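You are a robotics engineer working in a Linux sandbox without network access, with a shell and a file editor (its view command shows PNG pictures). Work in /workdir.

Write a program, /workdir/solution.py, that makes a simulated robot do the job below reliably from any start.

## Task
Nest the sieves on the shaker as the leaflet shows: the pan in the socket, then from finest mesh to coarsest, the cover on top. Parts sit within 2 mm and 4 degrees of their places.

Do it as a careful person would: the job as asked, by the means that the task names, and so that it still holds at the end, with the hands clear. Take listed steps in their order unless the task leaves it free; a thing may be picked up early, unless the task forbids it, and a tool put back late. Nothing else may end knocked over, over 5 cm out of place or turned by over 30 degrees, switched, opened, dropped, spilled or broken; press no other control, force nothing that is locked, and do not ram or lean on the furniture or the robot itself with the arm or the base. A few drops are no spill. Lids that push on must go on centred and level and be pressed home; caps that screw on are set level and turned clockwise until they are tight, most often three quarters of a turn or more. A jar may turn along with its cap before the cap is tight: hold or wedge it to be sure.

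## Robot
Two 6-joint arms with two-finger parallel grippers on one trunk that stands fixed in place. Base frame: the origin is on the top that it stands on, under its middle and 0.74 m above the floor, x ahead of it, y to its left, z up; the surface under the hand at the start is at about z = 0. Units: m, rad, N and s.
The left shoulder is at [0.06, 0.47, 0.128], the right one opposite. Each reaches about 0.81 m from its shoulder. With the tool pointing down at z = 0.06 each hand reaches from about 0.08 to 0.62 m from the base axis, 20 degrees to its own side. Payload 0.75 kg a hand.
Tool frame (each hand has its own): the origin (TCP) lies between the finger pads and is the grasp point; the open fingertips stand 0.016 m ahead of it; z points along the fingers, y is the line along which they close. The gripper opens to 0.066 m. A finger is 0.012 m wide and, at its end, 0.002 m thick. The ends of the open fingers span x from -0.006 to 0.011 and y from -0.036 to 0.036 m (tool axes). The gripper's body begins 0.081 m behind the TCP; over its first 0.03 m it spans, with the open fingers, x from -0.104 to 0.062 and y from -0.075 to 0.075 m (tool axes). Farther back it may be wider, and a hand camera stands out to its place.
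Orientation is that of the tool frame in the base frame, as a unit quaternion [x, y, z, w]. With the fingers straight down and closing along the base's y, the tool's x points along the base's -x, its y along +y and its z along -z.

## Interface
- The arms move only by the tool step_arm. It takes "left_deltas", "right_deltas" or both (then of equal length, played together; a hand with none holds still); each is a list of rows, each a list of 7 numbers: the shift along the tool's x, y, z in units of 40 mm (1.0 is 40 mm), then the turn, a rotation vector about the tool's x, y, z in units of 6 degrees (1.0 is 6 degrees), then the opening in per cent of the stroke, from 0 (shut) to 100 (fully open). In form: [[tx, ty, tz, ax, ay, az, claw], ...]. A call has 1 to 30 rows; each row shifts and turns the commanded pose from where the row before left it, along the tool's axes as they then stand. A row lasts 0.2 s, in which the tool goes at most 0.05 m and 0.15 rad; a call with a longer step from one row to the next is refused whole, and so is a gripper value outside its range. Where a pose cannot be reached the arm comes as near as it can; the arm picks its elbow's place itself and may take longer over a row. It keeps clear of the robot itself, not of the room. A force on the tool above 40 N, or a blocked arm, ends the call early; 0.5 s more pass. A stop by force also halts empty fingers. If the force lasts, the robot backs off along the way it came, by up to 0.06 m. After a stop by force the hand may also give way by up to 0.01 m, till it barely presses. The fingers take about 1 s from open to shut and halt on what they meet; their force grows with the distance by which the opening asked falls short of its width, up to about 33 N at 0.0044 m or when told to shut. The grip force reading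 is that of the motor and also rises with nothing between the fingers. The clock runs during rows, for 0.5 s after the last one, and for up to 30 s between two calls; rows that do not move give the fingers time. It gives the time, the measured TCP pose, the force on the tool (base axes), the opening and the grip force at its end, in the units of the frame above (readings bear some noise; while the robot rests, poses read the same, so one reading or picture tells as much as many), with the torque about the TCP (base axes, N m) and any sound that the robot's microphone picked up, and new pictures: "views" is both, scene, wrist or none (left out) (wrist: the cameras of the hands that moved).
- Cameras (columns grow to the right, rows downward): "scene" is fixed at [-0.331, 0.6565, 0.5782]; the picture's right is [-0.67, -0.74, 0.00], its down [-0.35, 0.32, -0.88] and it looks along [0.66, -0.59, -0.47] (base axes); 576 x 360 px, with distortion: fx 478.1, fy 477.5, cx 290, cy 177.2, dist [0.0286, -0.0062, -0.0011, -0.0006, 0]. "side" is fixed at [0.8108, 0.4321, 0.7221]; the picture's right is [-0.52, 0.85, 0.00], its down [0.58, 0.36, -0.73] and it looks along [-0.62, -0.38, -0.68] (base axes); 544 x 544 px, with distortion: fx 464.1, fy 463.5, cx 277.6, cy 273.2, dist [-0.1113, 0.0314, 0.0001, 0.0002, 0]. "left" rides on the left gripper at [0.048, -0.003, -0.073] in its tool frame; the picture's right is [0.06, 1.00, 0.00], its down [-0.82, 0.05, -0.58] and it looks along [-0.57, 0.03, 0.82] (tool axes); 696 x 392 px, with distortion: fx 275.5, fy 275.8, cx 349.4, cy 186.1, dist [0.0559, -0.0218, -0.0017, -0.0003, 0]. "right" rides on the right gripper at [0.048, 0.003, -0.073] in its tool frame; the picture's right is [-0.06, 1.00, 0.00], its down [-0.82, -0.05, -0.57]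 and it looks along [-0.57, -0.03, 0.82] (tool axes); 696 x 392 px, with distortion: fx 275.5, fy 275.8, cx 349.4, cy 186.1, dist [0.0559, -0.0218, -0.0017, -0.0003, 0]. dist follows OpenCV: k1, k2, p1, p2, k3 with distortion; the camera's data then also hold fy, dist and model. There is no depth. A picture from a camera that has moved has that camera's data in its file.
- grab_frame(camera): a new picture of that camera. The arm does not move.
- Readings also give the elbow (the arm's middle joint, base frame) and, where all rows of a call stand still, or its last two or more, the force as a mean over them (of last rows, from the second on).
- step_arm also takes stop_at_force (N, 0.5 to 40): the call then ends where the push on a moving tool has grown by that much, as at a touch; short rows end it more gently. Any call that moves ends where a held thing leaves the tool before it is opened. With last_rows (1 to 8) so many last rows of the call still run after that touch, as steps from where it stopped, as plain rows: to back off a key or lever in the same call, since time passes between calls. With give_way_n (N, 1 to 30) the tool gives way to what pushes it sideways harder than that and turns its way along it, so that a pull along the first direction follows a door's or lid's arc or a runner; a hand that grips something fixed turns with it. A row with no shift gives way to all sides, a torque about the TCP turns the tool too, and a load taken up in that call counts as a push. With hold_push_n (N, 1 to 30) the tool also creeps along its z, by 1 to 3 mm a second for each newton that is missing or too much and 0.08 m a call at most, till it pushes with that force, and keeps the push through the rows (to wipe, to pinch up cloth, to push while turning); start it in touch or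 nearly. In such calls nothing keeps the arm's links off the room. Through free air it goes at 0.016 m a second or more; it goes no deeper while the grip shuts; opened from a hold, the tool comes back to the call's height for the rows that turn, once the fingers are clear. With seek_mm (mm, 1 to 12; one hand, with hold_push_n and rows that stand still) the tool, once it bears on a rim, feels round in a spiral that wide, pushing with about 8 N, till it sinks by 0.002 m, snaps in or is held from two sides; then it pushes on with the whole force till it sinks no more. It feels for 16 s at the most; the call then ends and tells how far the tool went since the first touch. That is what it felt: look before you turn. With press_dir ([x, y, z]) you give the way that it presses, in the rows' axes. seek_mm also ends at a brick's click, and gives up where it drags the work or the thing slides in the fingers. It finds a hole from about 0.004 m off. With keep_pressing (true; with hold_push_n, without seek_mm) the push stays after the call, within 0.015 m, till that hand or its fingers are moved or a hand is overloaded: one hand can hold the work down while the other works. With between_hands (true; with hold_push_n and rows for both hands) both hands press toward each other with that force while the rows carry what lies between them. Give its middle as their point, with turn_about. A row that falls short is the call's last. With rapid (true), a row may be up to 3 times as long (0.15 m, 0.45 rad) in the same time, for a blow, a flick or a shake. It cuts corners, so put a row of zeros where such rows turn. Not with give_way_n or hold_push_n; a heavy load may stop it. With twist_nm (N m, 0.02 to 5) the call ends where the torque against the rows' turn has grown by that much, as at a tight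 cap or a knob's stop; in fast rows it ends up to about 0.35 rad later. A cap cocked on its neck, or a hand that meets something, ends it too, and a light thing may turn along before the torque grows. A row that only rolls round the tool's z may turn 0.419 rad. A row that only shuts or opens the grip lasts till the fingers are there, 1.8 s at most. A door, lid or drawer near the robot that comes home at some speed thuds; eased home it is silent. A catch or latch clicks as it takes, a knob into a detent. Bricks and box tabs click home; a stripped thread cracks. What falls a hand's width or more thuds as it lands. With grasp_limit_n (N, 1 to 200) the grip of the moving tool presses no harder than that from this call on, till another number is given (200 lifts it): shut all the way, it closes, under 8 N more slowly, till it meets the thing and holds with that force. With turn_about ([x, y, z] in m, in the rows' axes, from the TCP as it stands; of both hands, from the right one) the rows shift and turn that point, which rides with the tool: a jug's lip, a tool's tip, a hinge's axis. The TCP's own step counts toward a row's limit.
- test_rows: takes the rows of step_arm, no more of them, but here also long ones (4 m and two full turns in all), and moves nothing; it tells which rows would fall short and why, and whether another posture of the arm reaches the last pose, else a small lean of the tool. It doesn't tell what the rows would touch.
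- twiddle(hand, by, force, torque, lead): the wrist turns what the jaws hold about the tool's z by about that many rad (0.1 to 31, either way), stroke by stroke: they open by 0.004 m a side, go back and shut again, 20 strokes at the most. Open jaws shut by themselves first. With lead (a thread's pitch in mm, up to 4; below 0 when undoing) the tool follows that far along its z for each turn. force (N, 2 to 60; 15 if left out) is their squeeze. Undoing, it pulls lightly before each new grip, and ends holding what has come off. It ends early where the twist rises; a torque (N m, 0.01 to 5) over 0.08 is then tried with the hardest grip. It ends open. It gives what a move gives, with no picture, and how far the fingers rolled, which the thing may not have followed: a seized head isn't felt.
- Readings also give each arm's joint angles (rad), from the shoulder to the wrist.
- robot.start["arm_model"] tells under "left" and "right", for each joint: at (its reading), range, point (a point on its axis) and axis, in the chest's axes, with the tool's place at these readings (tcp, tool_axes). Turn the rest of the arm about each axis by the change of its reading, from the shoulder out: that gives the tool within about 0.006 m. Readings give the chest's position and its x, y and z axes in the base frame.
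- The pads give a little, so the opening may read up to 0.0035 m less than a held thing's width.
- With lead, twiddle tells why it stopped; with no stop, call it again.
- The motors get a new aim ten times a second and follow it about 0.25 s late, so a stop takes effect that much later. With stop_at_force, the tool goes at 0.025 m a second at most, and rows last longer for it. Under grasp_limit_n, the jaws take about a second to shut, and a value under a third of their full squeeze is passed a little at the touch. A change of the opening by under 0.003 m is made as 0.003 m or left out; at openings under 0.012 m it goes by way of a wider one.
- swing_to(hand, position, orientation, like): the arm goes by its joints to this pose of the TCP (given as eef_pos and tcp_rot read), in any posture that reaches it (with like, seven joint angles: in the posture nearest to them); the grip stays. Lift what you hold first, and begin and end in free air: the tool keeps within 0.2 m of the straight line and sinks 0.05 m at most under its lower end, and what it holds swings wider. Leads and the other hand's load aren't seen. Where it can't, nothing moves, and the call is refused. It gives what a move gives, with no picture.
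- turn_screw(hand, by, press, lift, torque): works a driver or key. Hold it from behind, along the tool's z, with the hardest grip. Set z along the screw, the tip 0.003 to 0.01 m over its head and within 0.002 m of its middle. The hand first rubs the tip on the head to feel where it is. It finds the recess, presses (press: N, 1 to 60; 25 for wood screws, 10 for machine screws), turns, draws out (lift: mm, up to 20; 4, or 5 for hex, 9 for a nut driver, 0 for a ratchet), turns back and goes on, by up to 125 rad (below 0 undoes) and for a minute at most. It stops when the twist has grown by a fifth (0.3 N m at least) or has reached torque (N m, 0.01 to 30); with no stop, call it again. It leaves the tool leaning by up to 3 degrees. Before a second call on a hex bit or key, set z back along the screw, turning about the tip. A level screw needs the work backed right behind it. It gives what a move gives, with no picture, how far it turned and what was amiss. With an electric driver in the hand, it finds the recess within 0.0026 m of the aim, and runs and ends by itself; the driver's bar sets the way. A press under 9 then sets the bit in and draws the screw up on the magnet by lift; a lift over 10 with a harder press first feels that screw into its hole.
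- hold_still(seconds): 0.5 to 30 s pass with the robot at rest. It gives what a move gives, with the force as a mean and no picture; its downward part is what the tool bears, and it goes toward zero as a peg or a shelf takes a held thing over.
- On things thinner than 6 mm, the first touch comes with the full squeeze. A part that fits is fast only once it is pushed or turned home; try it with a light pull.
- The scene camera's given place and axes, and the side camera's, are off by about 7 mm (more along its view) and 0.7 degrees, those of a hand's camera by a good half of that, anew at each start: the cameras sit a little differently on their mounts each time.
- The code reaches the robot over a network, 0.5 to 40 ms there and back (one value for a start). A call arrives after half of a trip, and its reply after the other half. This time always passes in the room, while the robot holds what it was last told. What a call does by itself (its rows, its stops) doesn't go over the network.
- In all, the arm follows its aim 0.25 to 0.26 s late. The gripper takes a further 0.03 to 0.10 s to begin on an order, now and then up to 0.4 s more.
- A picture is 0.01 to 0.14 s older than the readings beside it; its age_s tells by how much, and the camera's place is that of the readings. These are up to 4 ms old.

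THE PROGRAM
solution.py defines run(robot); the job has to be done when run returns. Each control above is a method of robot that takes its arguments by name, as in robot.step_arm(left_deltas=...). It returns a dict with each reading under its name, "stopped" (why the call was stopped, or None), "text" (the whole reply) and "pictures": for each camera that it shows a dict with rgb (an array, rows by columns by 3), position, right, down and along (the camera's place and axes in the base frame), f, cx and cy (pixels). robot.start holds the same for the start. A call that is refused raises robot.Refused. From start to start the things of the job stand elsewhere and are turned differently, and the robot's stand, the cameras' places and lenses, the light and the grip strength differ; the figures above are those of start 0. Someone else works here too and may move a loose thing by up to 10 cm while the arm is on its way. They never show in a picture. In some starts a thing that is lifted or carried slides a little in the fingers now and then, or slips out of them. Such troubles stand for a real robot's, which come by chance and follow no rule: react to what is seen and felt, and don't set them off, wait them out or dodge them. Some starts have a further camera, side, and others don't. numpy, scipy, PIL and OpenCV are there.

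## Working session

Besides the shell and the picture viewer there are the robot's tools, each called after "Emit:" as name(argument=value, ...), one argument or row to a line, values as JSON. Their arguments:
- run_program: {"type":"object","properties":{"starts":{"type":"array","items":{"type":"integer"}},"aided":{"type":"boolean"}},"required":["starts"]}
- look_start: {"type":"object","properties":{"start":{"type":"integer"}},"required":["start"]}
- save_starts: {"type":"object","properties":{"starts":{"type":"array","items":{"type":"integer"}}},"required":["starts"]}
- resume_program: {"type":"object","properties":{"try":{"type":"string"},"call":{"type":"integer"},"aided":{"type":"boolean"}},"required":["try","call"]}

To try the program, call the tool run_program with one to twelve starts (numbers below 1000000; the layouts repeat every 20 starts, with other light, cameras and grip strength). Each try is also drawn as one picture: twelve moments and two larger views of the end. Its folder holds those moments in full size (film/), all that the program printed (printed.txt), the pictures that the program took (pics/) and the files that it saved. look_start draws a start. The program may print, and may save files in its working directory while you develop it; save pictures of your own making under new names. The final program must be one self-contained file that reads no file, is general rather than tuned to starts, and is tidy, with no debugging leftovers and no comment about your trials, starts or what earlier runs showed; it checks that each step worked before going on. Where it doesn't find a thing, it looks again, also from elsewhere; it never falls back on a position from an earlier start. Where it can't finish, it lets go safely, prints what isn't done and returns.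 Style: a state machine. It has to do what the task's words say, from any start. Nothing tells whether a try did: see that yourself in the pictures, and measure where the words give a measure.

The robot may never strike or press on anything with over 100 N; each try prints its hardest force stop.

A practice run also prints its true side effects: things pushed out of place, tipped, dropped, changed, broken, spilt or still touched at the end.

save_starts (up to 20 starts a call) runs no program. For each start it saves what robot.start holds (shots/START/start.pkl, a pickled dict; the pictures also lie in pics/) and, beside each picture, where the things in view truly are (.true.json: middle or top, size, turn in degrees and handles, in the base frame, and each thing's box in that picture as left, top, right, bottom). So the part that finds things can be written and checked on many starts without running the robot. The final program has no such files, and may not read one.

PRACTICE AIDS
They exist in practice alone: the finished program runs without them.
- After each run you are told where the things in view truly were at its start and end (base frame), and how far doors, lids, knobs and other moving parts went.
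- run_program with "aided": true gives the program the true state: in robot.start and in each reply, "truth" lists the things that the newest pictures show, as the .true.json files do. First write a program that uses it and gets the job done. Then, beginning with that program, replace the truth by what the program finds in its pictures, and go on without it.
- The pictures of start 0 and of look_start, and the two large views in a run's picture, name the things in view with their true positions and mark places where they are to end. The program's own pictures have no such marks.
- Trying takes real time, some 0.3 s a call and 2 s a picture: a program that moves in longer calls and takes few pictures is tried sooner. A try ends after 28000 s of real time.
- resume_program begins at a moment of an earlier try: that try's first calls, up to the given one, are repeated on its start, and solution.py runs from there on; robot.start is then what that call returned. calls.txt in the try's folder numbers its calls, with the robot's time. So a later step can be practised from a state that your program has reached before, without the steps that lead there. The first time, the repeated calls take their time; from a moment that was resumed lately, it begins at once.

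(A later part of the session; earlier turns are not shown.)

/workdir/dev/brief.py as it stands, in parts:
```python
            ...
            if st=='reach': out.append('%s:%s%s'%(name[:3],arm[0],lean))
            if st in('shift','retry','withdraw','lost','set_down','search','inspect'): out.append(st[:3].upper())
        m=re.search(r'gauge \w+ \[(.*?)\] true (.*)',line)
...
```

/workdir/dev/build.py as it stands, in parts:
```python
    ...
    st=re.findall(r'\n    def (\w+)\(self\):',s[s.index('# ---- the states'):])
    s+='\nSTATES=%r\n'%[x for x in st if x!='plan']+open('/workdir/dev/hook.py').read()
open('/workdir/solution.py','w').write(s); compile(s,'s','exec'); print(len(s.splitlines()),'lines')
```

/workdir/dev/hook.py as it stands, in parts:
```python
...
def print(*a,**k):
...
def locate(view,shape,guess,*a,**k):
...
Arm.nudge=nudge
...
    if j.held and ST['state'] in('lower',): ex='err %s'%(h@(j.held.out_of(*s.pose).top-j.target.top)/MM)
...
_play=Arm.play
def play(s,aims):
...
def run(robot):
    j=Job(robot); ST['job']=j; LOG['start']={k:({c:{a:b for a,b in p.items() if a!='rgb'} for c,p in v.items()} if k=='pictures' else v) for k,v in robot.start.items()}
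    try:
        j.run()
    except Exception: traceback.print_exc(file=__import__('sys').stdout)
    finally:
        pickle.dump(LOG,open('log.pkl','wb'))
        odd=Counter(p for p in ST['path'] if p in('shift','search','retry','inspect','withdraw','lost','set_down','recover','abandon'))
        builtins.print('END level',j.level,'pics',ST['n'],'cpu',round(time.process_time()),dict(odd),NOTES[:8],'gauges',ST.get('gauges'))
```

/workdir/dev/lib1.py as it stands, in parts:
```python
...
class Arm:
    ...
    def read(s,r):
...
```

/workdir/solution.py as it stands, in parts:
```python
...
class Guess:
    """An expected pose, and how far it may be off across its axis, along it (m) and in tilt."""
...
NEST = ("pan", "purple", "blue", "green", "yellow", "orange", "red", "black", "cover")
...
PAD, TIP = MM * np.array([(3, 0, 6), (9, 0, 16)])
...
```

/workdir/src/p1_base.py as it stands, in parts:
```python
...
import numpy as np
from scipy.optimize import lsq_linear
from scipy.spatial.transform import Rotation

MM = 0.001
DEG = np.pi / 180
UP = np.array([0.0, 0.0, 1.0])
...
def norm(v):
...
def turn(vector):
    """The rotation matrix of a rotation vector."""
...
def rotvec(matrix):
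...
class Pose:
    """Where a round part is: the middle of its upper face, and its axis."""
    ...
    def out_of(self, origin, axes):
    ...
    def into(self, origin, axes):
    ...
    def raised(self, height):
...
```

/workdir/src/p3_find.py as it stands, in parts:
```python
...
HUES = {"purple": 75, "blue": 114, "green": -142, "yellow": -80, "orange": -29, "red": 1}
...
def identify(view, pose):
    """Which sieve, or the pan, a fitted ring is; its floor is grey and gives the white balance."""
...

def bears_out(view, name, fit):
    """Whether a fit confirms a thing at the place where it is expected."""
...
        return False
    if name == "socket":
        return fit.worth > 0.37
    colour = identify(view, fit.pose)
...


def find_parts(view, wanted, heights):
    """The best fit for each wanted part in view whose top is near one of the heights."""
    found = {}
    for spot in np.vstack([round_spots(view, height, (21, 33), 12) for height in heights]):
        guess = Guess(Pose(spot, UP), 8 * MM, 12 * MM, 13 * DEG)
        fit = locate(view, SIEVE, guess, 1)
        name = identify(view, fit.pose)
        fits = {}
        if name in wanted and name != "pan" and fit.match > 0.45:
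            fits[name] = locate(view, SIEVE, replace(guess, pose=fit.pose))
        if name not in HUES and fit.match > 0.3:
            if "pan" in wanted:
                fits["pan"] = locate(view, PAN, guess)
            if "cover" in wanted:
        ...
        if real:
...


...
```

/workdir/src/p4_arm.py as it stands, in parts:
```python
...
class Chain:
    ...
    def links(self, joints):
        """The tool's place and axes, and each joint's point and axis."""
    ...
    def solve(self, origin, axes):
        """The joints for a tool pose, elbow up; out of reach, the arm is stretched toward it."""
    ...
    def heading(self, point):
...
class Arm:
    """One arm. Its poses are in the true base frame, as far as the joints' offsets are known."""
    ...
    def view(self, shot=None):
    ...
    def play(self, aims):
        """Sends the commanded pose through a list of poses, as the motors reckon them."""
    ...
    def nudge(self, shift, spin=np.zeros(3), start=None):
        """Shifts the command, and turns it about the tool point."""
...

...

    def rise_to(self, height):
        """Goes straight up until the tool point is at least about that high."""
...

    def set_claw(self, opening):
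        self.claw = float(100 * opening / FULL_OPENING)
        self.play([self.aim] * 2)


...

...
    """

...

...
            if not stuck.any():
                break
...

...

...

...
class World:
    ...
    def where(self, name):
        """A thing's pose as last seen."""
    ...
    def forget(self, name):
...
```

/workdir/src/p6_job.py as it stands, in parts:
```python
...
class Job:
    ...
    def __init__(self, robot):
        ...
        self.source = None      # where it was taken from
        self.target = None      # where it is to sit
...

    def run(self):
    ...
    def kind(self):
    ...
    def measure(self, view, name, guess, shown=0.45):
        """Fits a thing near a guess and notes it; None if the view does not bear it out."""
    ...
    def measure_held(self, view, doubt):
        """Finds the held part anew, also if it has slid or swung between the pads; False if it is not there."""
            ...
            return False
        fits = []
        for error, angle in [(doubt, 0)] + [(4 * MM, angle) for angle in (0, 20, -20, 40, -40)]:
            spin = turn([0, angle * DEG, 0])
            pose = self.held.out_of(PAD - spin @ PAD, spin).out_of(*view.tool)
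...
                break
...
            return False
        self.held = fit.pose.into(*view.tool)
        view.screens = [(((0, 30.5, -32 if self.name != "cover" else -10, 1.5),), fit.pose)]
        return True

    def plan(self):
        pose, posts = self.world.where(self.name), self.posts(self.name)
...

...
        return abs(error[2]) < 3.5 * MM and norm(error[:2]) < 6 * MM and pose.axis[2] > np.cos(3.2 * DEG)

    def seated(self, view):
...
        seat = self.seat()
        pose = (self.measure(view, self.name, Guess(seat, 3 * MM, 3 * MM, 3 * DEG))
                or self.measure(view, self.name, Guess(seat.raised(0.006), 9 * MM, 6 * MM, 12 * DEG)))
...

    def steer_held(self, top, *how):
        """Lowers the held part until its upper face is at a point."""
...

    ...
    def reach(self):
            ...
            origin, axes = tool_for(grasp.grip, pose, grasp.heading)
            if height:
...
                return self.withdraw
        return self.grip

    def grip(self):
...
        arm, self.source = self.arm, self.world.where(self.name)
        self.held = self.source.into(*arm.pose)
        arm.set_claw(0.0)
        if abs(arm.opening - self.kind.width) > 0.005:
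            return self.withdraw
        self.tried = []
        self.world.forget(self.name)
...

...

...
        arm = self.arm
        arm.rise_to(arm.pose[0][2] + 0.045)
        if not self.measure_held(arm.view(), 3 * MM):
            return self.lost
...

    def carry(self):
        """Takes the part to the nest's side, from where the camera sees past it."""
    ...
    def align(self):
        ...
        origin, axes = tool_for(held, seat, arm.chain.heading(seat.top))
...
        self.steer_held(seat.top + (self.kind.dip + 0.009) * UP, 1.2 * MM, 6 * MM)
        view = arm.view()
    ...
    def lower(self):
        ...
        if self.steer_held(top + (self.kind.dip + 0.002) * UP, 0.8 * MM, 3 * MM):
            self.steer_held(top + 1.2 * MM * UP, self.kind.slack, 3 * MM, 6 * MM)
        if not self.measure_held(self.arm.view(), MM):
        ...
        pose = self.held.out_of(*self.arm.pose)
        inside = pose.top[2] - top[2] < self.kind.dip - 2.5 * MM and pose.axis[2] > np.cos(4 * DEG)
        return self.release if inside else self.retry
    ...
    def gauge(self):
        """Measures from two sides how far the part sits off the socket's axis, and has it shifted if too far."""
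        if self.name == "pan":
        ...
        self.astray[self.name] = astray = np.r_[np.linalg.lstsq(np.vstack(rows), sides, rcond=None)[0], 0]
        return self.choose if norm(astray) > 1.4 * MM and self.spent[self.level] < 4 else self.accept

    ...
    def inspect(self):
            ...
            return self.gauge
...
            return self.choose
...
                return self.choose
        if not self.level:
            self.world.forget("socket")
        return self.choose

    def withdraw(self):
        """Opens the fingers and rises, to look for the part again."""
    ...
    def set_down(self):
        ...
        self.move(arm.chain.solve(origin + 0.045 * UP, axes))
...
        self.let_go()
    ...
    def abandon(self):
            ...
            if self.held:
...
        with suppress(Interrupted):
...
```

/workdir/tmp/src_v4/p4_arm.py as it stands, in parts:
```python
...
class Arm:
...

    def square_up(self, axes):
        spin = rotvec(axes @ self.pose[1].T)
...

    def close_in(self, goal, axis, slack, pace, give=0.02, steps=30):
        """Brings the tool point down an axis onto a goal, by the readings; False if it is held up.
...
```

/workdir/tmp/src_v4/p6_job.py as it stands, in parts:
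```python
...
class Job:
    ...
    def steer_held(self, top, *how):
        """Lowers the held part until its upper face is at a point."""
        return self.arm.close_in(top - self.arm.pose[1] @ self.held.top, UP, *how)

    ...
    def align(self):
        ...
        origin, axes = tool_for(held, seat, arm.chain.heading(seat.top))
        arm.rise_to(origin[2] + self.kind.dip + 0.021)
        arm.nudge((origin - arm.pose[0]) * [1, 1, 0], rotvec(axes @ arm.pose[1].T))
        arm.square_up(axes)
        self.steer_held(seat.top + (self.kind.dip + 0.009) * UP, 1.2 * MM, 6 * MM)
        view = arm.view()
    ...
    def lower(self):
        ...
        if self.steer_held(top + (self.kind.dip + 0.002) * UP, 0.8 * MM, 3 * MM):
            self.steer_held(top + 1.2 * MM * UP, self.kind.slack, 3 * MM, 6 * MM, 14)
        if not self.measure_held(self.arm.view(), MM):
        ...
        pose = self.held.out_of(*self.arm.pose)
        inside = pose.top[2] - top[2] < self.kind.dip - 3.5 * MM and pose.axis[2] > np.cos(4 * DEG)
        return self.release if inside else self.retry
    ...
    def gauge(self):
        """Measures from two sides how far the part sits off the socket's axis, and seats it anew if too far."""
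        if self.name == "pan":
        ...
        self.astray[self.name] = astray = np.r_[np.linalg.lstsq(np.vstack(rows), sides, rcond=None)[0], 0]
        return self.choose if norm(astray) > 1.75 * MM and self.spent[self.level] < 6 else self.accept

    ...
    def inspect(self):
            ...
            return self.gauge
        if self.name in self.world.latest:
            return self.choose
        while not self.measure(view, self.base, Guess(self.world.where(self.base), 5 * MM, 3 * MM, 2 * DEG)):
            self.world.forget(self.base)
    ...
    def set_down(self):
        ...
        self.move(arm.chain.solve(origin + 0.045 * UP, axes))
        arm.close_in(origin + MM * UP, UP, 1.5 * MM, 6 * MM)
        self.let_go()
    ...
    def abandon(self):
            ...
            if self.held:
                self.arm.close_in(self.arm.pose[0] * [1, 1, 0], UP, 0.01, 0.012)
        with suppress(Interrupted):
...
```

```bash
cd /workdir && python3 - <<'EOF'
def sub(f,a,b):
    s=open(f).read(); assert s.count(a)==1,(f,a,s.count(a)); open(f,'w').write(s.replace(a,b))
def cut(f,a,b,new):
    s=open(f).read(); i=s.index(a); j=s.index(b,i); open(f,'w').write(s[:i]+new+s[j:])
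sub('src/p1_base.py','from scipy.spatial','from scipy.optimize import lsq_linear\nfrom scipy.spatial')
A='src/p4_arm.py'
cut(A,'    def square_up(self','    def rise_to','''    def turn_joints(self, change):
        self.play([self.chain.pose(self.chain.solve(*self.aim) + change)])

''')
cut(A,'    def close_in(self','    def set_claw','')
sub(A,'''        self.play([self.aim] * 2)

''','''        self.play([self.aim] * 2)


class Descent:
    """Brings a tool down along an axis, steering by the readings.

    The shoulder and the elbow have much slack. It is taken up at the outset, and then they never turn back.
    """

    HEAVY = np.array([False, True, True, False, False, False])

    def __init__(self, arm, goal, axes, axis):
        """Moves across onto the line that leads to the goal, and takes up the slack."""
        self.arm, self.axes, self.axis = arm, axes, axis
        for _ in range(2):
            aside, spin = self.offset(goal)[0], rotvec(axes @ arm.pose[1].T)
            if norm(aside) > 4 * MM or norm(spin) > 0.8 * DEG:
                arm.nudge(aside, spin)
        start, way = arm.read, arm.chain.solve(arm.pose[0] - 0.01 * axis, arm.pose[1]) - arm.joints
        self.senses = np.where(self.HEAVY & (way < 0), -1, 1)
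        for _ in range(20):
            stuck = self.HEAVY & (self.senses * (arm.read - start) < 0.0022)
            if not stuck.any():
                break
            arm.turn_joints(0.005 * self.senses * stuck)

    def offset(self, goal):
        """The way to a goal: across the axis, and down along it."""
        way = goal - self.arm.pose[0]
        return way - (way @ self.axis) * self.axis, -way @ self.axis

    def step(self, shift):
        """Shifts the tool point, letting the tool lean a little where that spares a joint from turning back."""
        origin, axes, points, hinges = self.arm.chain.links(self.arm.joints)
        effects = np.vstack([np.cross(hinges, origin - points).T / MM, hinges.T / (5 * DEG)])
        wanted = np.r_[shift / MM, 0.2 * rotvec(self.axes @ axes.T) / (5 * DEG)]
        amounts = lsq_linear(effects * self.senses, wanted, (np.where(self.HEAVY, 0, -np.inf), np.inf), "bvls").x
        self.arm.turn_joints(self.senses * amounts)

    def to(self, goal, slack, pace, give=0.015):
        """Goes down to a goal; False if the command has gone down by `give` and the tool has not followed."""
        pressed = 0.0
        for count in range(30):
            aside, drop = self.offset(goal)
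            allowed = slack * (1 + 0.08 * count)
            if drop < 0.7 * MM and norm(aside) < allowed:
                return True
            centred = norm(aside) < 1.5 * allowed + 0.25 * drop
            down = np.clip(0.6 * drop, 1.2 * MM, pace) if centred and drop >= 0.7 * MM else 0.0
            self.step(0.9 * aside - down * self.axis)
            if down:
                pressed = pressed + down if drop - self.offset(goal)[1] < 0.25 * down else 0.0
            if pressed > give:
                break
        return False

''')
F='src/p3_find.py'
cut(F,'def bears_out','def find_parts','''def bears_out(view, name, fit):
    """Whether a fit confirms a thing at the place where it is expected."""
    if norm(fit.error) > 4.5:
        return False
    if name == "socket":
        return fit.worth > 0.37
    colour = identify(view, fit.pose)
    return fit.worth > (0.38 if name == "pan" else 0.5) and (colour == name or colour not in HUES)


''')
J='src/p6_job.py'
sub(J,'''        self.target = None      # where it is to sit
''','''        self.target = None      # where it is to sit
        self.descent = None
''')
cut(J,'        for error, angle in [(doubt, 0)]','    def plan(self)','''        fits = []
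        for error, angle in [(doubt, 0)] + [(4 * MM, angle) for angle in (0, 20, -20, 40, -40)]:
            spin = turn([0, angle * DEG, 0])
            pose = self.held.out_of(PAD - spin @ PAD, spin).out_of(*view.tool)
            fits.append(locate(view, self.kind.shape, Guess(pose, error, error, error / 0.025)))
            if fits[-1].match > 0.6:
                break
        fit = max(fits, key=lambda fit: fit.match + 0.03 * (fit is fits[0]))
        if fit.match < (0.38 if self.name == "pan" else 0.5):
            return False
        self.held = fit.pose.into(*view.tool)
        view.screens = [(((0, 30.5, -32 if self.name != "cover" else -10, 1.5),), fit.pose)]
        return True

''')
sub(J,'return self.arm.close_in(top - self.arm.pose[1] @ self.held.top, UP, *how)','return self.descent.to(top - self.arm.pose[1] @ self.held.top, *how)')
sub(J,'''            if height:
                arm.square_up(axes)
            if not arm.close_in(origin + height * pose.axis, pose.axis, slack, 10 * MM):
''','''            if height:
                self.descent = Descent(arm, origin, axes, pose.axis)
            if not self.descent.to(origin + height * pose.axis, slack, 10 * MM):
''')
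cut(J,'    def grip(self)','    def carry(self)','''    def grip(self):
        """Shuts the fingers on the part."""
        arm, self.source = self.arm, self.world.where(self.name)
        self.held = self.source.into(*arm.pose)
        arm.set_claw(0.0)
        if abs(arm.opening - self.kind.width) > 0.005:
            return self.withdraw
        self.tried = []
        self.world.forget(self.name)
        return self.shift if self.name in self.astray and self.sits(self.source) else self.lift

    def shift(self):
        """A part that sits in the nest is not lifted, only moved within its play."""
        self.target = Pose(self.source.top - self.astray.pop(self.name), UP)
        return self.lower if self.measure_held(self.arm.view(), 2 * MM) else self.lost

    def lift(self):
        """Lifts the part and checks that it came along and is still held well."""
        arm = self.arm
        arm.rise_to(arm.pose[0][2] + 0.045)
        if not self.measure_held(arm.view(), 3 * MM):
            return self.lost
        slid = (TIP - self.held.top) @ self.held.axis - self.kind.tips
        return self.set_down if slid > 9 * MM and self.spent[self.level] < 8 else self.carry

''')
cut(J,'    def seated(self','    def steer_held','''    def sits(self, pose):
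        """Whether a pose is level and fully down in the seat."""
        error = pose.top - self.seat().top
        return abs(error[2]) < 3.5 * MM and norm(error[:2]) < 6 * MM and pose.axis[2] > np.cos(3.2 * DEG)

    def seated(self, view):
        """Looks for the part on the nest, and whether it sits there."""
        seat = self.seat()
        pose = (self.measure(view, self.name, Guess(seat, 3 * MM, 3 * MM, 3 * DEG))
                or self.measure(view, self.name, Guess(seat.raised(0.006), 9 * MM, 6 * MM, 12 * DEG)))
        return pose is not None and self.sits(pose)

''')
sub(J,'''        arm.rise_to(origin[2] + self.kind.dip + 0.021)
        arm.nudge((origin - arm.pose[0]) * [1, 1, 0], rotvec(axes @ arm.pose[1].T))
        arm.square_up(axes)
''','''        arm.rise_to(origin[2] + self.kind.dip + 0.023)
        self.descent = Descent(arm, origin, axes, UP)
''')
sub(J,'self.kind.slack, 3 * MM, 6 * MM, 14)','self.kind.slack, 3 * MM, 6 * MM)')
sub(J,'self.kind.dip - 3.5 * MM and','self.kind.dip - 2.5 * MM and')
sub(J,'norm(astray) > 1.75 * MM and self.spent[self.level] < 6','norm(astray) > 1.4 * MM and self.spent[self.level] < 4')
sub(J,'seats it anew if too far','has it shifted if too far')
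cut(J,'        if self.name in self.world.latest:\n            return self.choose\n        while not','    def withdraw','''        if self.name in self.world.latest and norm(self.world.where(self.name).top - self.seat().top) < 0.04:
            return self.choose
        for level in range(self.level, -1, -1):
            base = (("socket",) + NEST)[level]
            if self.measure(view, base, Guess(self.world.where(base), 5 * MM, 3 * MM, 2 * DEG)):
                for name in NEST[level:self.level]:
                    self.world.forget(name)
                self.level = level
                return self.choose
        if not self.level:
            self.world.forget("socket")
        return self.choose

''')
sub(J,'        arm.close_in(origin + MM * UP, UP, 1.5 * MM, 6 * MM)','        Descent(arm, origin, axes, UP).to(origin + MM * UP, 1.5 * MM, 6 * MM)')
sub(J,'                self.arm.close_in(self.arm.pose[0] * [1, 1, 0], UP, 0.01, 0.012)','''                origin, axes = self.arm.pose
                Descent(self.arm, origin, axes, UP).to(origin * [1, 1, 0], 0.01, 0.012)''')
H='dev/hook.py'
sub(H,'_play=Arm.play','''_tj=Arm.turn_joints
def tj(s,dq):
    p=s.pose[0]; _tj(s,dq); j=ST['job']; h=turn(UP*s.chain.heading(p)).T; ex=''
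    if j.held and ST['state'] in('lower',): ex='err %s'%(h@(j.held.out_of(*s.pose).top-j.target.top)/MM)
    print('     nudge dq',(dq*1000).round(),'got',h@(s.pose[0]-p)/MM,'lag',((s.chain.solve(*s.aim)-s.read)*1000).round(),ex)
Arm.turn_joints=tj
_play=Arm.play''')
sub(H,"if p in('search',","if p in('shift','search',")
sub('dev/brief.py',"if st in('retry',","if st in('shift','retry',")
EOF
python3 dev/build.py debug; grep -n "close_in\|square_up" solution.py
```

```text
1503 lines
```

Emit:
run_program(
  starts=[13,16,20,25,31,37,39,14],
  aided=true,
)

```text
start 13: the program ran to its end; ended at 722 s after 629 calls; force stops 0; side effects: none; picture: runs/017_start13/film.png
truly, at the start (base frame, m): sieve shaker middle [0.279, -0.044, 0.042], turned 89.0 degrees; receiver pan middle [0.182, -0.335, 0.023], turned -56.0 degrees; purple test sieve middle [0.391, 0.153, 0.021], turned -17.0 degrees; blue test sieve middle [0.386, -0.248, 0.024], turned -130.0 degrees; green test sieve middle [0.232, 0.309, 0.026], turned -87.0 degrees; yellow test sieve middle [0.29, -0.211, 0.026], turned -14.0 degrees; orange test sieve middle [0.351, 0.323, 0.026], turned 162.0 degrees; red test sieve middle [0.27, 0.221, 0.026], turned -169.0 degrees; black test sieve middle [0.365, -0.352, 0.022], turned -105.0 degrees; sieve cover middle [0.3, 0.136, 0.024], turned 0.0 degrees; wide sieve board middle [0.279, 0.223, 0.005], turned -87.0 degrees; sieve nest leaflet middle [0.561, 0.246, 0.133], turned -89.0 degrees; short sieve board middle [0.288, -0.256, 0.005], turned -95.0 degrees
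truly, at the end (base frame, m): sieve shaker middle [0.279, -0.044, 0.042], turned 89.0 degrees; receiver pan middle [0.278, -0.044, 0.088], turned -162.0 degrees; purple test sieve middle [0.278, -0.045, 0.112], turned -34.0 degrees; blue test sieve middle [0.279, -0.045, 0.136], turned -99.0 degrees; green test sieve middle [0.279, -0.045, 0.16], turned -84.0 degrees; yellow test sieve middle [0.279, -0.045, 0.184], turned 1.0 degrees; orange test sieve middle [0.28, -0.045, 0.208], turned 151.0 degrees; red test sieve middle [0.279, -0.045, 0.232], turned -155.0 degrees; black test sieve middle [0.279, -0.045, 0.256], turned -30.0 degrees; sieve cover middle [0.279, -0.045, 0.278], turned 14.0 degrees; short sieve board middle [0.282, -0.256, 0.005], turned -95.0 degrees; wide sieve board middle [0.279, 0.223, 0.005], turned -87.0 degrees; sieve nest leaflet middle [0.561, 0.246, 0.133], turned -89.0 degrees
END level 9 pics 108 cpu 62 {'recover': 1, 'lost': 1, 'withdraw': 1, 'search': 1, 'retry': 1, 'shift': 1} ['A move ended early: stopped in row 8 (left hand): the held thing left the tool; the comman', 'The purple part has left the fingers.'] gauges [1.1, 0.6, 1.2, 0.4, 0.3, 1.7, 1.0, 0.8, 0.6]

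start 16: the program ran to its end; ended at 588 s after 507 calls; force stops 0; side effects: none; picture: runs/017_start16/film.png
truly, at the start (base frame, m): sieve shaker middle [0.236, -0.05, 0.042], turned -172.0 degrees; receiver pan middle [0.101, -0.291, 0.026], turned -84.0 degrees; purple test sieve middle [0.288, 0.254, 0.021], turned 71.0 degrees; blue test sieve middle [0.278, -0.192, 0.024], turned 42.0 degrees; green test sieve middle [0.137, 0.298, 0.026], turned -90.0 degrees; yellow test sieve middle [0.137, -0.205, 0.026], turned -90.0 degrees; orange test sieve middle [0.288, 0.117, 0.021], turned -60.0 degrees; red test sieve middle [0.137, 0.21, 0.026], turned -90.0 degrees; black test sieve middle [0.264, -0.323, 0.026], turned -124.0 degrees; sieve cover middle [0.137, 0.122, 0.024], turned -90.0 degrees; sieve nest leaflet middle [0.445, 0.191, 0.133], turned -91.0 degrees; wide sieve board middle [0.18, 0.21, 0.005], turned -90.0 degrees; short sieve board middle [0.18, -0.25, 0.005], turned -90.0 degrees
truly, at the end (base frame, m): sieve shaker middle [0.236, -0.05, 0.042], turned -172.0 degrees; receiver pan middle [0.236, -0.05, 0.088], turned -6.0 degrees; purple test sieve middle [0.236, -0.05, 0.112], turned 32.0 degrees; blue test sieve middle [0.237, -0.05, 0.136], turned 51.0 degrees; green test sieve middle [0.237, -0.05, 0.16], turned -176.0 degrees; yellow test sieve middle [0.237, -0.05, 0.184], turned -97.0 degrees; orange test sieve middle [0.236, -0.05, 0.208], turned -84.0 degrees; red test sieve middle [0.236, -0.05, 0.232], turned -57.0 degrees; black test sieve middle [0.237, -0.051, 0.256], turned -93.0 degrees; sieve cover middle [0.237, -0.051, 0.278], turned -106.0 degrees; short sieve board middle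 [0.18, -0.25, 0.005], turned -90.0 degrees; sieve nest leaflet middle [0.445, 0.191, 0.133], turned -91.0 degrees; wide sieve board middle [0.18, 0.21, 0.005], turned -90.0 degrees; folded orange t-shirt middle [0.265, -0.774, 0.029], turned -89.0 degrees
END level 9 pics 94 cpu 55 {} [] gauges [0.5, 1.2, 1.2, 0.6, 0.9, 0.6, 0.4, 0.6]

start 20: the program ran to its end; ended at 609 s after 533 calls; force stops 0; side effects: none; picture: runs/017_start20/film.png
truly, at the start (base frame, m): sieve shaker middle [0.289, -0.052, 0.042], turned -93.0 degrees; receiver pan middle [0.192, -0.315, 0.026], turned -58.0 degrees; purple test sieve middle [0.301, 0.202, 0.026], turned 176.0 degrees; blue test sieve middle [0.34, -0.178, 0.026], turned 6.0 degrees; green test sieve middle [0.211, 0.205, 0.026], turned -144.0 degrees; yellow test sieve middle [0.237, -0.205, 0.026], turned -90.0 degrees; orange test sieve middle [0.175, 0.322, 0.022], turned -109.0 degrees; red test sieve middle [0.349, 0.308, 0.026], turned 0.0 degrees; black test sieve middle [0.29, -0.358, 0.022], turned 42.0 degrees; sieve cover middle [0.237, 0.122, 0.024], turned -90.0 degrees; wide sieve board middle [0.28, 0.21, 0.005], turned -90.0 degrees; sieve nest leaflet middle [0.529, 0.206, 0.133], turned -95.0 degrees; short sieve board middle [0.28, -0.25, 0.005], turned -90.0 degrees
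truly, at the end (base frame, m): sieve shaker middle [0.289, -0.052, 0.042], turned -93.0 degrees; receiver pan middle [0.289, -0.052, 0.088], turned -46.0 degrees; purple test sieve middle [0.29, -0.053, 0.112], turned 138.0 degrees; blue test sieve middle [0.29, -0.053, 0.136], turned -28.0 degrees; green test sieve middle [0.29, -0.052, 0.16], turned -117.0 degrees; yellow test sieve middle [0.289, -0.052, 0.184], turned -85.0 degrees; orange test sieve middle [0.29, -0.052, 0.208], turned -13.0 degrees; red test sieve middle [0.289, -0.051, 0.232], turned -8.0 degrees; black test sieve middle [0.289, -0.052, 0.256], turned 48.0 degrees; sieve cover middle [0.29, -0.052, 0.278], turned -64.0 degrees; short sieve board middle [0.28, -0.25, 0.005], turned -90.0 degrees; wide sieve board middle [0.28, 0.21, 0.005], turned -90.0 degrees; sieve nest leaflet middle [0.529, 0.206, 0.133], turned -95.0 degrees
END level 9 pics 94 cpu 53 {} [] gauges [1.1, 0.7, 0.9, 0.8, 0.5, 0.7, 0.3, 0.7]

start 25: the program ran to its end; ended at 638 s after 550 calls; force stops 0; side effects: none; picture: runs/017_start25/film.png
truly, at the start (base frame, m): sieve shaker middle [0.35, -0.09, 0.042], turned -90.0 degrees; receiver pan middle [0.255, -0.346, 0.026], turned 142.0 degrees; purple test sieve middle [0.441, 0.16, 0.021], turned 177.0 degrees; blue test sieve middle [0.409, -0.264, 0.026], turned 53.0 degrees; green test sieve middle [0.27, 0.229, 0.026], turned -99.0 degrees; yellow test sieve middle [0.255, -0.231, 0.026], turned -149.0 degrees; orange test sieve middle [0.354, 0.141, 0.026], turned -1.0 degrees; red test sieve middle [0.372, 0.262, 0.026], turned 28.0 degrees; black test sieve middle [0.424, -0.389, 0.023], turned -86.0 degrees; sieve cover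 middle [0.266, 0.093, 0.024], turned 50.0 degrees; wide sieve board middle [0.33, 0.16, 0.005], turned -90.0 degrees; sieve nest leaflet middle [0.59, 0.226, 0.133], turned -88.0 degrees; short sieve board middle [0.333, -0.308, 0.005], turned -94.0 degrees
truly, at the end (base frame, m): sieve shaker middle [0.35, -0.09, 0.042], turned -90.0 degrees; receiver pan middle [0.35, -0.09, 0.088], turned 162.0 degrees; purple test sieve middle [0.351, -0.09, 0.112], turned 134.0 degrees; blue test sieve middle [0.351, -0.09, 0.136], turned 66.0 degrees; green test sieve middle [0.35, -0.09, 0.16], turned -83.0 degrees; yellow test sieve middle [0.35, -0.09, 0.184], turned -147.0 degrees; orange test sieve middle [0.35, -0.09, 0.208], turned -87.0 degrees; red test sieve middle [0.351, -0.09, 0.232], turned 29.0 degrees; black test sieve middle [0.35, -0.09, 0.256], turned -45.0 degrees; sieve cover middle [0.35, -0.09, 0.278], turned 79.0 degrees; short sieve board middle [0.333, -0.308, 0.005], turned -94.0 degrees; wide sieve board middle [0.33, 0.16, 0.005], turned -90.0 degrees; sieve nest leaflet middle [0.59, 0.226, 0.133], turned -88.0 degrees
END level 9 pics 97 cpu 60 {'search': 1, 'withdraw': 1} [] gauges [0.7, 0.4, 0.2, 0.4, 0.5, 0.9, 0.7, 0.3]

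start 31: the program ran to its end; ended at 781 s after 611 calls; force stops 0; side effects: none; picture: runs/017_start31/film.png
truly, at the start (base frame, m): sieve shaker middle [0.34, -0.039, 0.042], turned 106.0 degrees; receiver pan middle [0.283, -0.333, 0.026], turned -179.0 degrees; purple test sieve middle [0.39, 0.249, 0.026], turned 31.0 degrees; blue test sieve middle [0.349, -0.207, 0.026], turned 0.0 degrees; green test sieve middle [0.229, 0.289, 0.023], turned -97.0 degrees; yellow test sieve middle [0.257, -0.253, 0.026], turned 84.0 degrees; orange test sieve middle [0.409, 0.115, 0.026], turned 47.0 degrees; red test sieve middle [0.287, 0.21, 0.026], turned -90.0 degrees; black test sieve middle [0.378, -0.305, 0.026], turned -94.0 degrees; sieve cover middle [0.287, 0.122, 0.024], turned -90.0 degrees; wide sieve board middle [0.33, 0.21, 0.005], turned -90.0 degrees; sieve nest leaflet middle [0.581, 0.259, 0.133], turned -92.0 degrees; short sieve board middle [0.338, -0.257, 0.005], turned -94.0 degrees
truly, at the end (base frame, m): sieve shaker middle [0.34, -0.039, 0.042], turned 106.0 degrees; receiver pan middle [0.34, -0.039, 0.088], turned -172.0 degrees; purple test sieve middle [0.34, -0.039, 0.112], turned 14.0 degrees; blue test sieve middle [0.339, -0.04, 0.136], turned 14.0 degrees; green test sieve middle [0.34, -0.04, 0.16], turned -170.0 degrees; yellow test sieve middle [0.34, -0.04, 0.184], turned 94.0 degrees; orange test sieve middle [0.34, -0.04, 0.208], turned 51.0 degrees; red test sieve middle [0.34, -0.04, 0.232], turned -73.0 degrees; black test sieve middle [0.34, -0.04, 0.256], turned -34.0 degrees; sieve cover middle [0.34, -0.04, 0.278], turned -65.0 degrees; short sieve board middle [0.338, -0.257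, 0.005], turned -94.0 degrees; wide sieve board middle [0.33, 0.21, 0.005], turned -90.0 degrees; sieve nest leaflet middle [0.581, 0.259, 0.133], turned -92.0 degrees
END level 9 pics 110 cpu 104 {'search': 2, 'set_down': 1, 'inspect': 1} [] gauges [0.3, 0.4, 0.6, 0.4, 0.3, 0.9, 0.3, 0.6]

start 37: the program ran to its end; ended at 685 s after 594 calls; force stops 0; side effects: none; picture: runs/017_start37/film.png
truly, at the start (base frame, m): sieve shaker middle [0.28, -0.082, 0.042], turned -97.0 degrees; receiver pan middle [0.274, -0.406, 0.023], turned 76.0 degrees; purple test sieve middle [0.431, 0.187, 0.023], turned -44.0 degrees; blue test sieve middle [0.37, -0.254, 0.026], turned -91.0 degrees; green test sieve middle [0.221, 0.265, 0.021], turned -146.0 degrees; yellow test sieve middle [0.241, -0.229, 0.026], turned 118.0 degrees; orange test sieve middle [0.41, 0.08, 0.026], turned -66.0 degrees; red test sieve middle [0.322, 0.264, 0.026], turned -134.0 degrees; black test sieve middle [0.409, -0.359, 0.026], turned -45.0 degrees; sieve cover middle [0.292, 0.124, 0.024], turned -127.0 degrees; short sieve board middle [0.327, -0.299, 0.005], turned -91.0 degrees; wide sieve board middle [0.331, 0.164, 0.005], turned -91.0 degrees; sieve nest leaflet middle [0.584, 0.19, 0.133], turned -89.0 degrees
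truly, at the end (base frame, m): sieve shaker middle [0.28, -0.082, 0.042], turned -97.0 degrees; receiver pan middle [0.28, -0.082, 0.088], turned 102.0 degrees; purple test sieve middle [0.28, -0.081, 0.112], turned -84.0 degrees; blue test sieve middle [0.281, -0.081, 0.136], turned -67.0 degrees; green test sieve middle [0.28, -0.081, 0.16], turned 166.0 degrees; yellow test sieve middle [0.281, -0.081, 0.184], turned 125.0 degrees; orange test sieve middle [0.281, -0.082, 0.208], turned -56.0 degrees; red test sieve middle [0.28, -0.081, 0.232], turned -134.0 degrees; black test sieve middle [0.28, -0.082, 0.256], turned -2.0 degrees; sieve cover middle [0.28, -0.082, 0.278], turned -108.0 degrees; short sieve board middle [0.327, -0.299, 0.005], turned -91.0 degrees; wide sieve board middle [0.331, 0.164, 0.005], turned -91.0 degrees; sieve nest leaflet middle [0.584, 0.19, 0.133], turned -89.0 degrees
END level 9 pics 105 cpu 53 {'retry': 1, 'shift': 1} [] gauges [0.9, 1.0, 1.7, 1.0, 0.7, 0.5, 0.9, 1.0, 0.6]

start 39: the program ran to its end; ended at 624 s after 527 calls; force stops 0; side effects: none; picture: runs/017_start39/film.png
truly, at the start (base frame, m): sieve shaker middle [0.234, -0.09, 0.042], turned 167.0 degrees; receiver pan middle [0.187, -0.345, 0.026], turned -90.0 degrees; purple test sieve middle [0.32, 0.12, 0.022], turned -112.0 degrees; blue test sieve middle [0.328, -0.243, 0.024], turned 20.0 degrees; green test sieve middle [0.194, 0.259, 0.026], turned -99.0 degrees; yellow test sieve middle [0.187, -0.255, 0.026], turned -90.0 degrees; orange test sieve middle [0.278, 0.241, 0.026], turned -83.0 degrees; red test sieve middle [0.18, 0.172, 0.026], turned -99.0 degrees; black test sieve middle [0.317, -0.388, 0.022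], turned 140.0 degrees; sieve cover middle [0.166, 0.086, 0.024], turned -99.0 degrees; sieve nest leaflet middle [0.507, 0.135, 0.133], turned -88.0 degrees; wide sieve board middle [0.223, 0.166, 0.005], turned -99.0 degrees; short sieve board middle [0.23, -0.3, 0.005], turned -90.0 degrees
truly, at the end (base frame, m): sieve shaker middle [0.234, -0.09, 0.042], turned 167.0 degrees; receiver pan middle [0.234, -0.089, 0.088], turned 21.0 degrees; purple test sieve middle [0.234, -0.089, 0.112], turned -144.0 degrees; blue test sieve middle [0.234, -0.089, 0.136], turned 53.0 degrees; green test sieve middle [0.234, -0.089, 0.16], turned -144.0 degrees; yellow test sieve middle [0.234, -0.089, 0.184], turned -83.0 degrees; orange test sieve middle [0.234, -0.09, 0.208], turned -80.0 degrees; red test sieve middle [0.234, -0.089, 0.232], turned -134.0 degrees; black test sieve middle [0.234, -0.089, 0.256], turned -152.0 degrees; sieve cover middle [0.234, -0.089, 0.278], turned -127.0 degrees; short sieve board middle [0.23, -0.3, 0.005], turned -90.0 degrees; wide sieve board middle [0.223, 0.166, 0.005], turned -99.0 degrees; sieve nest leaflet middle [0.507, 0.135, 0.133], turned -88.0 degrees
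END level 9 pics 94 cpu 51 {} [] gauges [0.9, 1.0, 0.7, 0.6, 0.5, 1.0, 0.7, 0.4]

start 14: the program ran to its end; ended at 662 s after 560 calls; force stops 0; side effects: none; picture: runs/017_start14/film.png
truly, at the start (base frame, m): sieve shaker middle [0.35, -0.09, 0.042], turned -90.0 degrees; receiver pan middle [0.253, -0.323, 0.026], turned -146.0 degrees; purple test sieve middle [0.397, 0.271, 0.026], turned 118.0 degrees; blue test sieve middle [0.369, -0.224, 0.026], turned 56.0 degrees; green test sieve middle [0.222, 0.241, 0.021], turned -24.0 degrees; yellow test sieve middle [0.237, -0.215, 0.022], turned 26.0 degrees; orange test sieve middle [0.373, 0.072, 0.026], turned -90.0 degrees; red test sieve middle [0.362, 0.178, 0.026], turned 100.0 degrees; black test sieve middle [0.422, -0.376, 0.023], turned 45.0 degrees; sieve cover middle [0.287, 0.072, 0.024], turned -90.0 degrees; wide sieve board middle [0.33, 0.16, 0.005], turned -90.0 degrees; short sieve board middle [0.33, -0.3, 0.005], turned -90.0 degrees; sieve nest leaflet middle [0.605, 0.214, 0.133], turned -92.0 degrees
truly, at the end (base frame, m): sieve shaker middle [0.35, -0.09, 0.042], turned -90.0 degrees; receiver pan middle [0.35, -0.09, 0.088], turned -135.0 degrees; purple test sieve middle [0.35, -0.091, 0.112], turned 116.0 degrees; blue test sieve middle [0.351, -0.091, 0.136], turned 20.0 degrees; green test sieve middle [0.351, -0.091, 0.16], turned -60.0 degrees; yellow test sieve middle [0.35, -0.091, 0.184], turned 51.0 degrees; orange test sieve middle [0.351, -0.091, 0.208], turned -133.0 degrees; red test sieve middle [0.35, -0.091, 0.232], turned 104.0 degrees; black test sieve middle [0.351, -0.091, 0.256], turned 82.0 degrees; sieve cover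 middle [0.351, -0.091, 0.278], turned -61.0 degrees; short sieve board middle [0.329, -0.3, 0.005], turned -90.0 degrees; wide sieve board middle [0.33, 0.16, 0.005], turned -90.0 degrees; sieve nest leaflet middle [0.605, 0.214, 0.133], turned -92.0 degrees
END level 9 pics 99 cpu 66 {'search': 2, 'recover': 1, 'lost': 1, 'withdraw': 1} ['A move ended early: stopped in row 1 (left hand): the held thing left the tool; the comman', 'The cover part has left the fingers.'] gauges [0.7, 0.9, 1.2, 0.6, 0.5, 1.0, 0.4, 1.2]
```

```bash
cd /workdir && python3 dev/brief.py runs/017_*; for s in 13 25 31 37 14; do echo "== $s"; grep -v "nudge\|travel" runs/017_start$s/debug.txt | grep -B5 -A1 "^> \(retry\|withdraw\|set_down\|recover\)" | cut -c1-150 | head -24; done
```

```text
13 pan:r25/120 pur:l25/31 LOS WIT SEA pur:l25/21 (-1.1,-0.) blu:r25/-10 (-0.6,-0.1) gre:l25/-9 RET (-0.1,-1.2) yel:r20/0 (-0.1,-0.4) ora:l35/-2 (-0.2,0.2) red:l35/-26 (1.1,-1.3) red:l35/0 SHI (-0.,-1.) bla:r25/-30 (-0.5,0.6) cov:l45/-30 (-0.4,-0.4)
14 SEA pan:r25/0 pur:l40/-0 (0.5,-0.5) blu:r25/50 (0.2,-0.8) gre:l40/35 (0.7,-1.) yel:r25/-30 (-0.2,-0.6) ora:l45/38 (0.5,-0.) red:l50/-14 (-0.2,-0.9) bla:r25/0 (0.4,-0.1) cov:l50/-30 LOS WIT SEA cov:l50/-30 (0.4,-1.1)
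16 pan:r15/-90 pur:l25/45 (0.4,-0.3) blu:r25/10 (-0.2,1.2) gre:l25/87 (1.,-0.7) yel:r20/0 (0.4,-0.4) ora:l30/10 (0.8,0.4) red:l35/-26 (-0.1,-0.6) bla:r20/0 (0.,0.4) cov:l45/20 (0.3,-0.5)
20 pan:r15/0 pur:l25/1 (0.9,0.6) blu:r25/50 (0.5,-0.4) gre:l30/-27 (0.9,-0.1) yel:r20/0 (0.8,0.2) ora:l35/-100 (0.5,0.1) red:l40/4 (0.2,0.7) bla:r25/30 (-0.3,-0.) cov:l45/-30 (0.6,-0.4)
25 SEA pan:r20/0 pur:l40/20 (0.7,-0.1) blu:r25/28 (0.3,-0.2) gre:l45/-17 (-0.2,-0.1) yel:r20/0 (-0.1,0.3) ora:l45/53 WIT ora:l45/70 (0.5,0.1) red:l50/-2 (0.9,0.3) bla:r25/0 (0.7,0.2) cov:l50/-30 (-0.2,0.3)
31 SEA pan:r25/4 pur:l25/13 (0.2,0.3) blu:r20/15 (0.4,-0.1) SEA gre:l30/69 (-0.2,-0.6) yel:r20/0 (0.3,-0.4) ora:l35/-20 (0.2,-0.3) red:l40/-22 (0.7,-0.6) bla:r30/-30 SET INS bla:r30/-30 (-0.2,-0.2) cov:l45/-30 (0.2,-0.6)
37 pan:r20/20 pur:l30/10 (0.3,-0.9) blu:r20/17 (1.,-0.2) gre:l35/34 RET (-1.6,0.7) gre:r20/-10 SHI (1.,0.2) yel:r20/36 (0.5,0.5) ora:l40/-30 (-0.3,-0.4) red:l45/-30 (-0.4,-0.8) bla:r20/0 (0.8,0.7) cov:l50/-30 (-0.5,-0.4)
39 pan:r25/-105 pur:l30/10 (0.3,0.9) blu:r25/-10 (-0.8,0.7) gre:l35/40 (-0.1,0.7) yel:r20/0 (0.2,0.5) ora:l40/-2 (-0.4,-0.2) red:l45/36 (-0.8,-0.5) bla:r25/-20 (-0.1,0.7) cov:l50/30 (-0.3,0.3)
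== 13
   fit#17 pic17 SIEVE m0.88 s0.93 d [-0.2 -0.4 -0.2] tilt [14.6  0.8] tool [11.2  0.2 22.8]
> grip purple left try 1
   opening 0.0561
> lift purple left try 1
A move ended early: stopped in row 8 (left hand): the held thing left the tool; the commanded pose is now the measured one
> recover purple left try 1
> lost purple left try 2
The purple part has left the fingers.
> withdraw purple left try 2
> search purple left try 2
--
   fit#39 pic43 SIEVE m0.85 s0.76 d [ 0.4 -0.5 -0.1] tilt [ 0.7 -0.9] tool [-0.5  0.7 -0.1]
   fit#40 pic43 SIEVE m0.82 s0.73 d [-0.5  0.   0.1] tilt [0.1 0.2] tool [ 13.2 -69.   54.9]
> align green left try 1
   fit#41 pic44 SIEVE m0.88 s0.76 d [-0.5  1.1 -1. ] tilt [-1.7  2.5] tool [1.  0.6 0.2]
   truth green ([278, -44, 175], 3) on ([278, -44, 136], 0)
> retry green left try 1
> carry green left try 2
== 25
> choose orange left try 0
   scan pic 56 {'orange': 0.87, 'cover': 0.89} True
   grasp cost 2.5 lean 45 swerve 53 offsets [ 0.7  0.2  0.  -1.8 -0.5  0.4]
> reach orange left try 1
   fit#47 pic57 SIEVE m0.62 s1.00 d [ 6.1 -1.5 17. ] tilt [20.9  0.4] tool [-0.1 -1.8 32.5]
> withdraw orange left try 1
> choose orange left try 1
== 31
   fit#67 pic87 SIEVE m0.82 s0.94 d [-0.1 -0.2  0.3] tilt [0.  0.1] tool [11.7  0.1 22. ]
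> grip black right try 1
   opening 0.057
> lift black right try 1
   fit#68 pic88 SIEVE m0.78 s0.88 d [ -1.1  -0.3 -13.8] tilt [-0.1  0.3] tool [ 7.7 -0.5 10.4]
> set_down black right try 1
   fit#69 pic89 SIEVE m0.78 s0.68 d [ 0.3 -0.8 -0.3] tilt [-0.2  0.2] tool [25.1  4.4 70.1]
== 37
   truth green ([280, -82, 171], 0) on ([281, -82, 136], 0)
> lower green left try 1
   fit#36 pic41 SIEVE m0.67 s0.75 d [-0.3  1.6 -0.2] tilt [-2.1  8.8] tool [-0.   0.  -1.7]
   truth green ([281, -84, 163], 9) on ([281, -83, 136], 1)
   final err [-0.2  1.4  3.3]
> retry green left try 1
> carry green left try 2
== 14
   fit#75 pic88 COVER m0.84 s0.87 d [-0.4 -0.1 -0. ] tilt [-0.3  0. ] tool [28.5  1.  27.4]
> grip cover left try 1
   opening 0.0166
> lift cover left try 1
A move ended early: stopped in row 1 (left hand): the held thing left the tool; the commanded pose is now the measured one
> recover cover left try 1
> lost cover left try 2
The cover part has left the fingers.
> withdraw cover left try 2
> search cover left try 2
```

```bash
cd /workdir && show(){ awk -v pat="$2" -v n=$3 '$0 ~ "^> align "pat {c++} c==n{print} c==n && /^> (retry|release)/{exit}' runs/017_start$1/debug.txt | cut -c1-140; }; show 13 green 1; echo; show 37 green 1 | tail -16; python3 dev/fits.py 2 500 runs/017_start25 47 48
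```

```text
> align green left try 1
     nudge [  9.6 -69.8   0. ] [-1.  -0.6 -7.1] got [  8.3 -69.3   4.2] lag [ -0.  -2. -15.   1.  -7.  -2.] 
     nudge dq [ 0. -5.  5.  0.  0.  0.] got [-0.  -0.1  0. ] lag [ -0.  -7. -10.   1.  -7.  -2.] 
     nudge dq [ 0. -5.  5.  0.  0.  0.] got [0. 0. 0.] lag [  0. -12.  -5.   1.  -7.  -3.] 
     nudge dq [ 0. -5.  5.  0.  0.  0.] got [ 0.1 -0.  -0. ] lag [  0. -17.   0.   1.  -7.  -3.] 
     nudge dq [ 0. -5.  5.  0.  0.  0.] got [-0.2 -0.7 -0.2] lag [ -1. -22.   3.   2.  -6.  -5.] 
     nudge dq [ 0. -5.  5.  0.  0.  0.] got [-0.7  0.2 -1.8] lag [ -1. -28.   6.   3.  -8.  -4.] 
     nudge dq [ 0. -5.  0.  0.  0.  0.] got [-0.4 -1.3 -0.4] lag [ -0. -31.   1.  -4.  -5.   5.] 
     nudge dq [ 0. -5.  0.  0.  0.  0.] got [-0.9 -0.1 -2.6] lag [ -1. -36.  -5.  -2.  -4.   2.] 
     nudge dq [ 0. -5.  0.  0.  0.  0.] got [-0.1 -0.  -0.4] lag [ -1. -41.  -6.   0.  -4.   0.] 
     nudge dq [ 0. -5.  0.  0.  0.  0.] got [ 0.4 -0.1  0.1] lag [  0. -47.  -6.  -4.  -2.   2.] 
     nudge dq [ 0. -5.  0.  0.  0.  0.] got [-1.   0.2  1.5] lag [ -0. -47.  -8.  -0.  -3.  -1.] 
     nudge dq [ -3.  -0.  25.   1. -45.  -2.] got [ 3.7  0.  -3.5] lag [ -3. -46.  -2.   0.  -8.  -1.] 
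     nudge dq [ -3.  -0.  21.   1. -23.  -2.] got [-0.1  0.6 -5.4] lag [ -4. -44.  -4.   0.  -7.  -2.] 
     nudge dq [ -2.  -0.  16.   1. -19.  -1.] got [ 0.4  0.5 -5.4] lag [ -4. -44.  -7.  -1.  -5.  -1.] 
     nudge dq [-1. -0.  4. -0. -5.  1.] got [-0.2  1.1 -1.7] lag [ -3. -43. -10.   2.  -3.  -0.] 
   fit#41 pic44 SIEVE m0.88 s0.76 d [-0.5  1.1 -1. ] tilt [-1.7  2.5] tool [1.  0.6 0.2]
   truth green ([278, -44, 175], 3) on ([278, -44, 136], 0)
> retry green left try 1

   fit#35 pic40 SIEVE m0.48 s0.18 d [-0.1 -2.   0.1] tilt [ 0.  -0.1] tool [17.6  0.9 29.7]
   truth green ([280, -82, 171], 0) on ([281, -82, 136], 0)
> lower green left try 1
     nudge dq [ 0.  4.  0. -0. -7.  2.] got [ 0.4  0.2 -0.2] lag [  1.   8.   3.   4. -11.   3.] err [-1.2  0.1 11.8]
     nudge dq [ 0.  4.  0. -1. -6.  2.] got [ 0.8  0.2 -3.1] lag [  1.   5.   6.   7. -16.   1.] err [-0.3  0.3  8.7]
     nudge dq [  1.   1.  10.  -0. -13.   2.] got [ 1.4 -0.1 -1.3] lag [ 1.  7.  5.  8. -7. -7.] err [1.1 0.2 7.4]
     nudge dq [ 0.  0.  8. -0. -4. -0.] got [ 0.7 -0.7 -2. ] lag [ -0.   6.   6.  11.   1. -12.] err [ 1.8 -0.4  5.4]
     nudge dq [ -6.   0.   0.  21.   7. -20.] got [-1.3  0.4 -1. ] lag [ -1.   7.   4.  16.   4. -12.] err [ 0.5 -0.1  4.3]
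     nudge dq [ 0.  0.  6. -2. -4.  2.] got [-0.1  0.3 -0.1] lag [-0.  6. 12. 14. -5. -8.] err [0.4 0.2 4.2]
     nudge dq [ 1.  0.  6. -3. -5.  3.] got [ 0.1 -0.1 -0. ] lag [ 2.  7. 15.  8. -5. -0.] err [0.5 0.2 4.2]
     nudge dq [ 1.  0.  5. -3. -4.  4.] got [-0.1  0.2 -0.2] lag [ 2.  7. 19.  8. -8. -2.] err [0.3 0.3 4. ]
     nudge dq [ 1.  0.  5. -3. -5.  3.] got [-0.1  0.1 -0.1] lag [ 4.  9. 20.  3. -7.  2.] err [0.2 0.5 3.9]
   fit#36 pic41 SIEVE m0.67 s0.75 d [-0.3  1.6 -0.2] tilt [-2.1  8.8] tool [-0.   0.  -1.7]
   truth green ([281, -84, 163], 9) on ([281, -83, 136], 1)
   final err [-0.2  1.4  3.3]
> retry green left try 1
```

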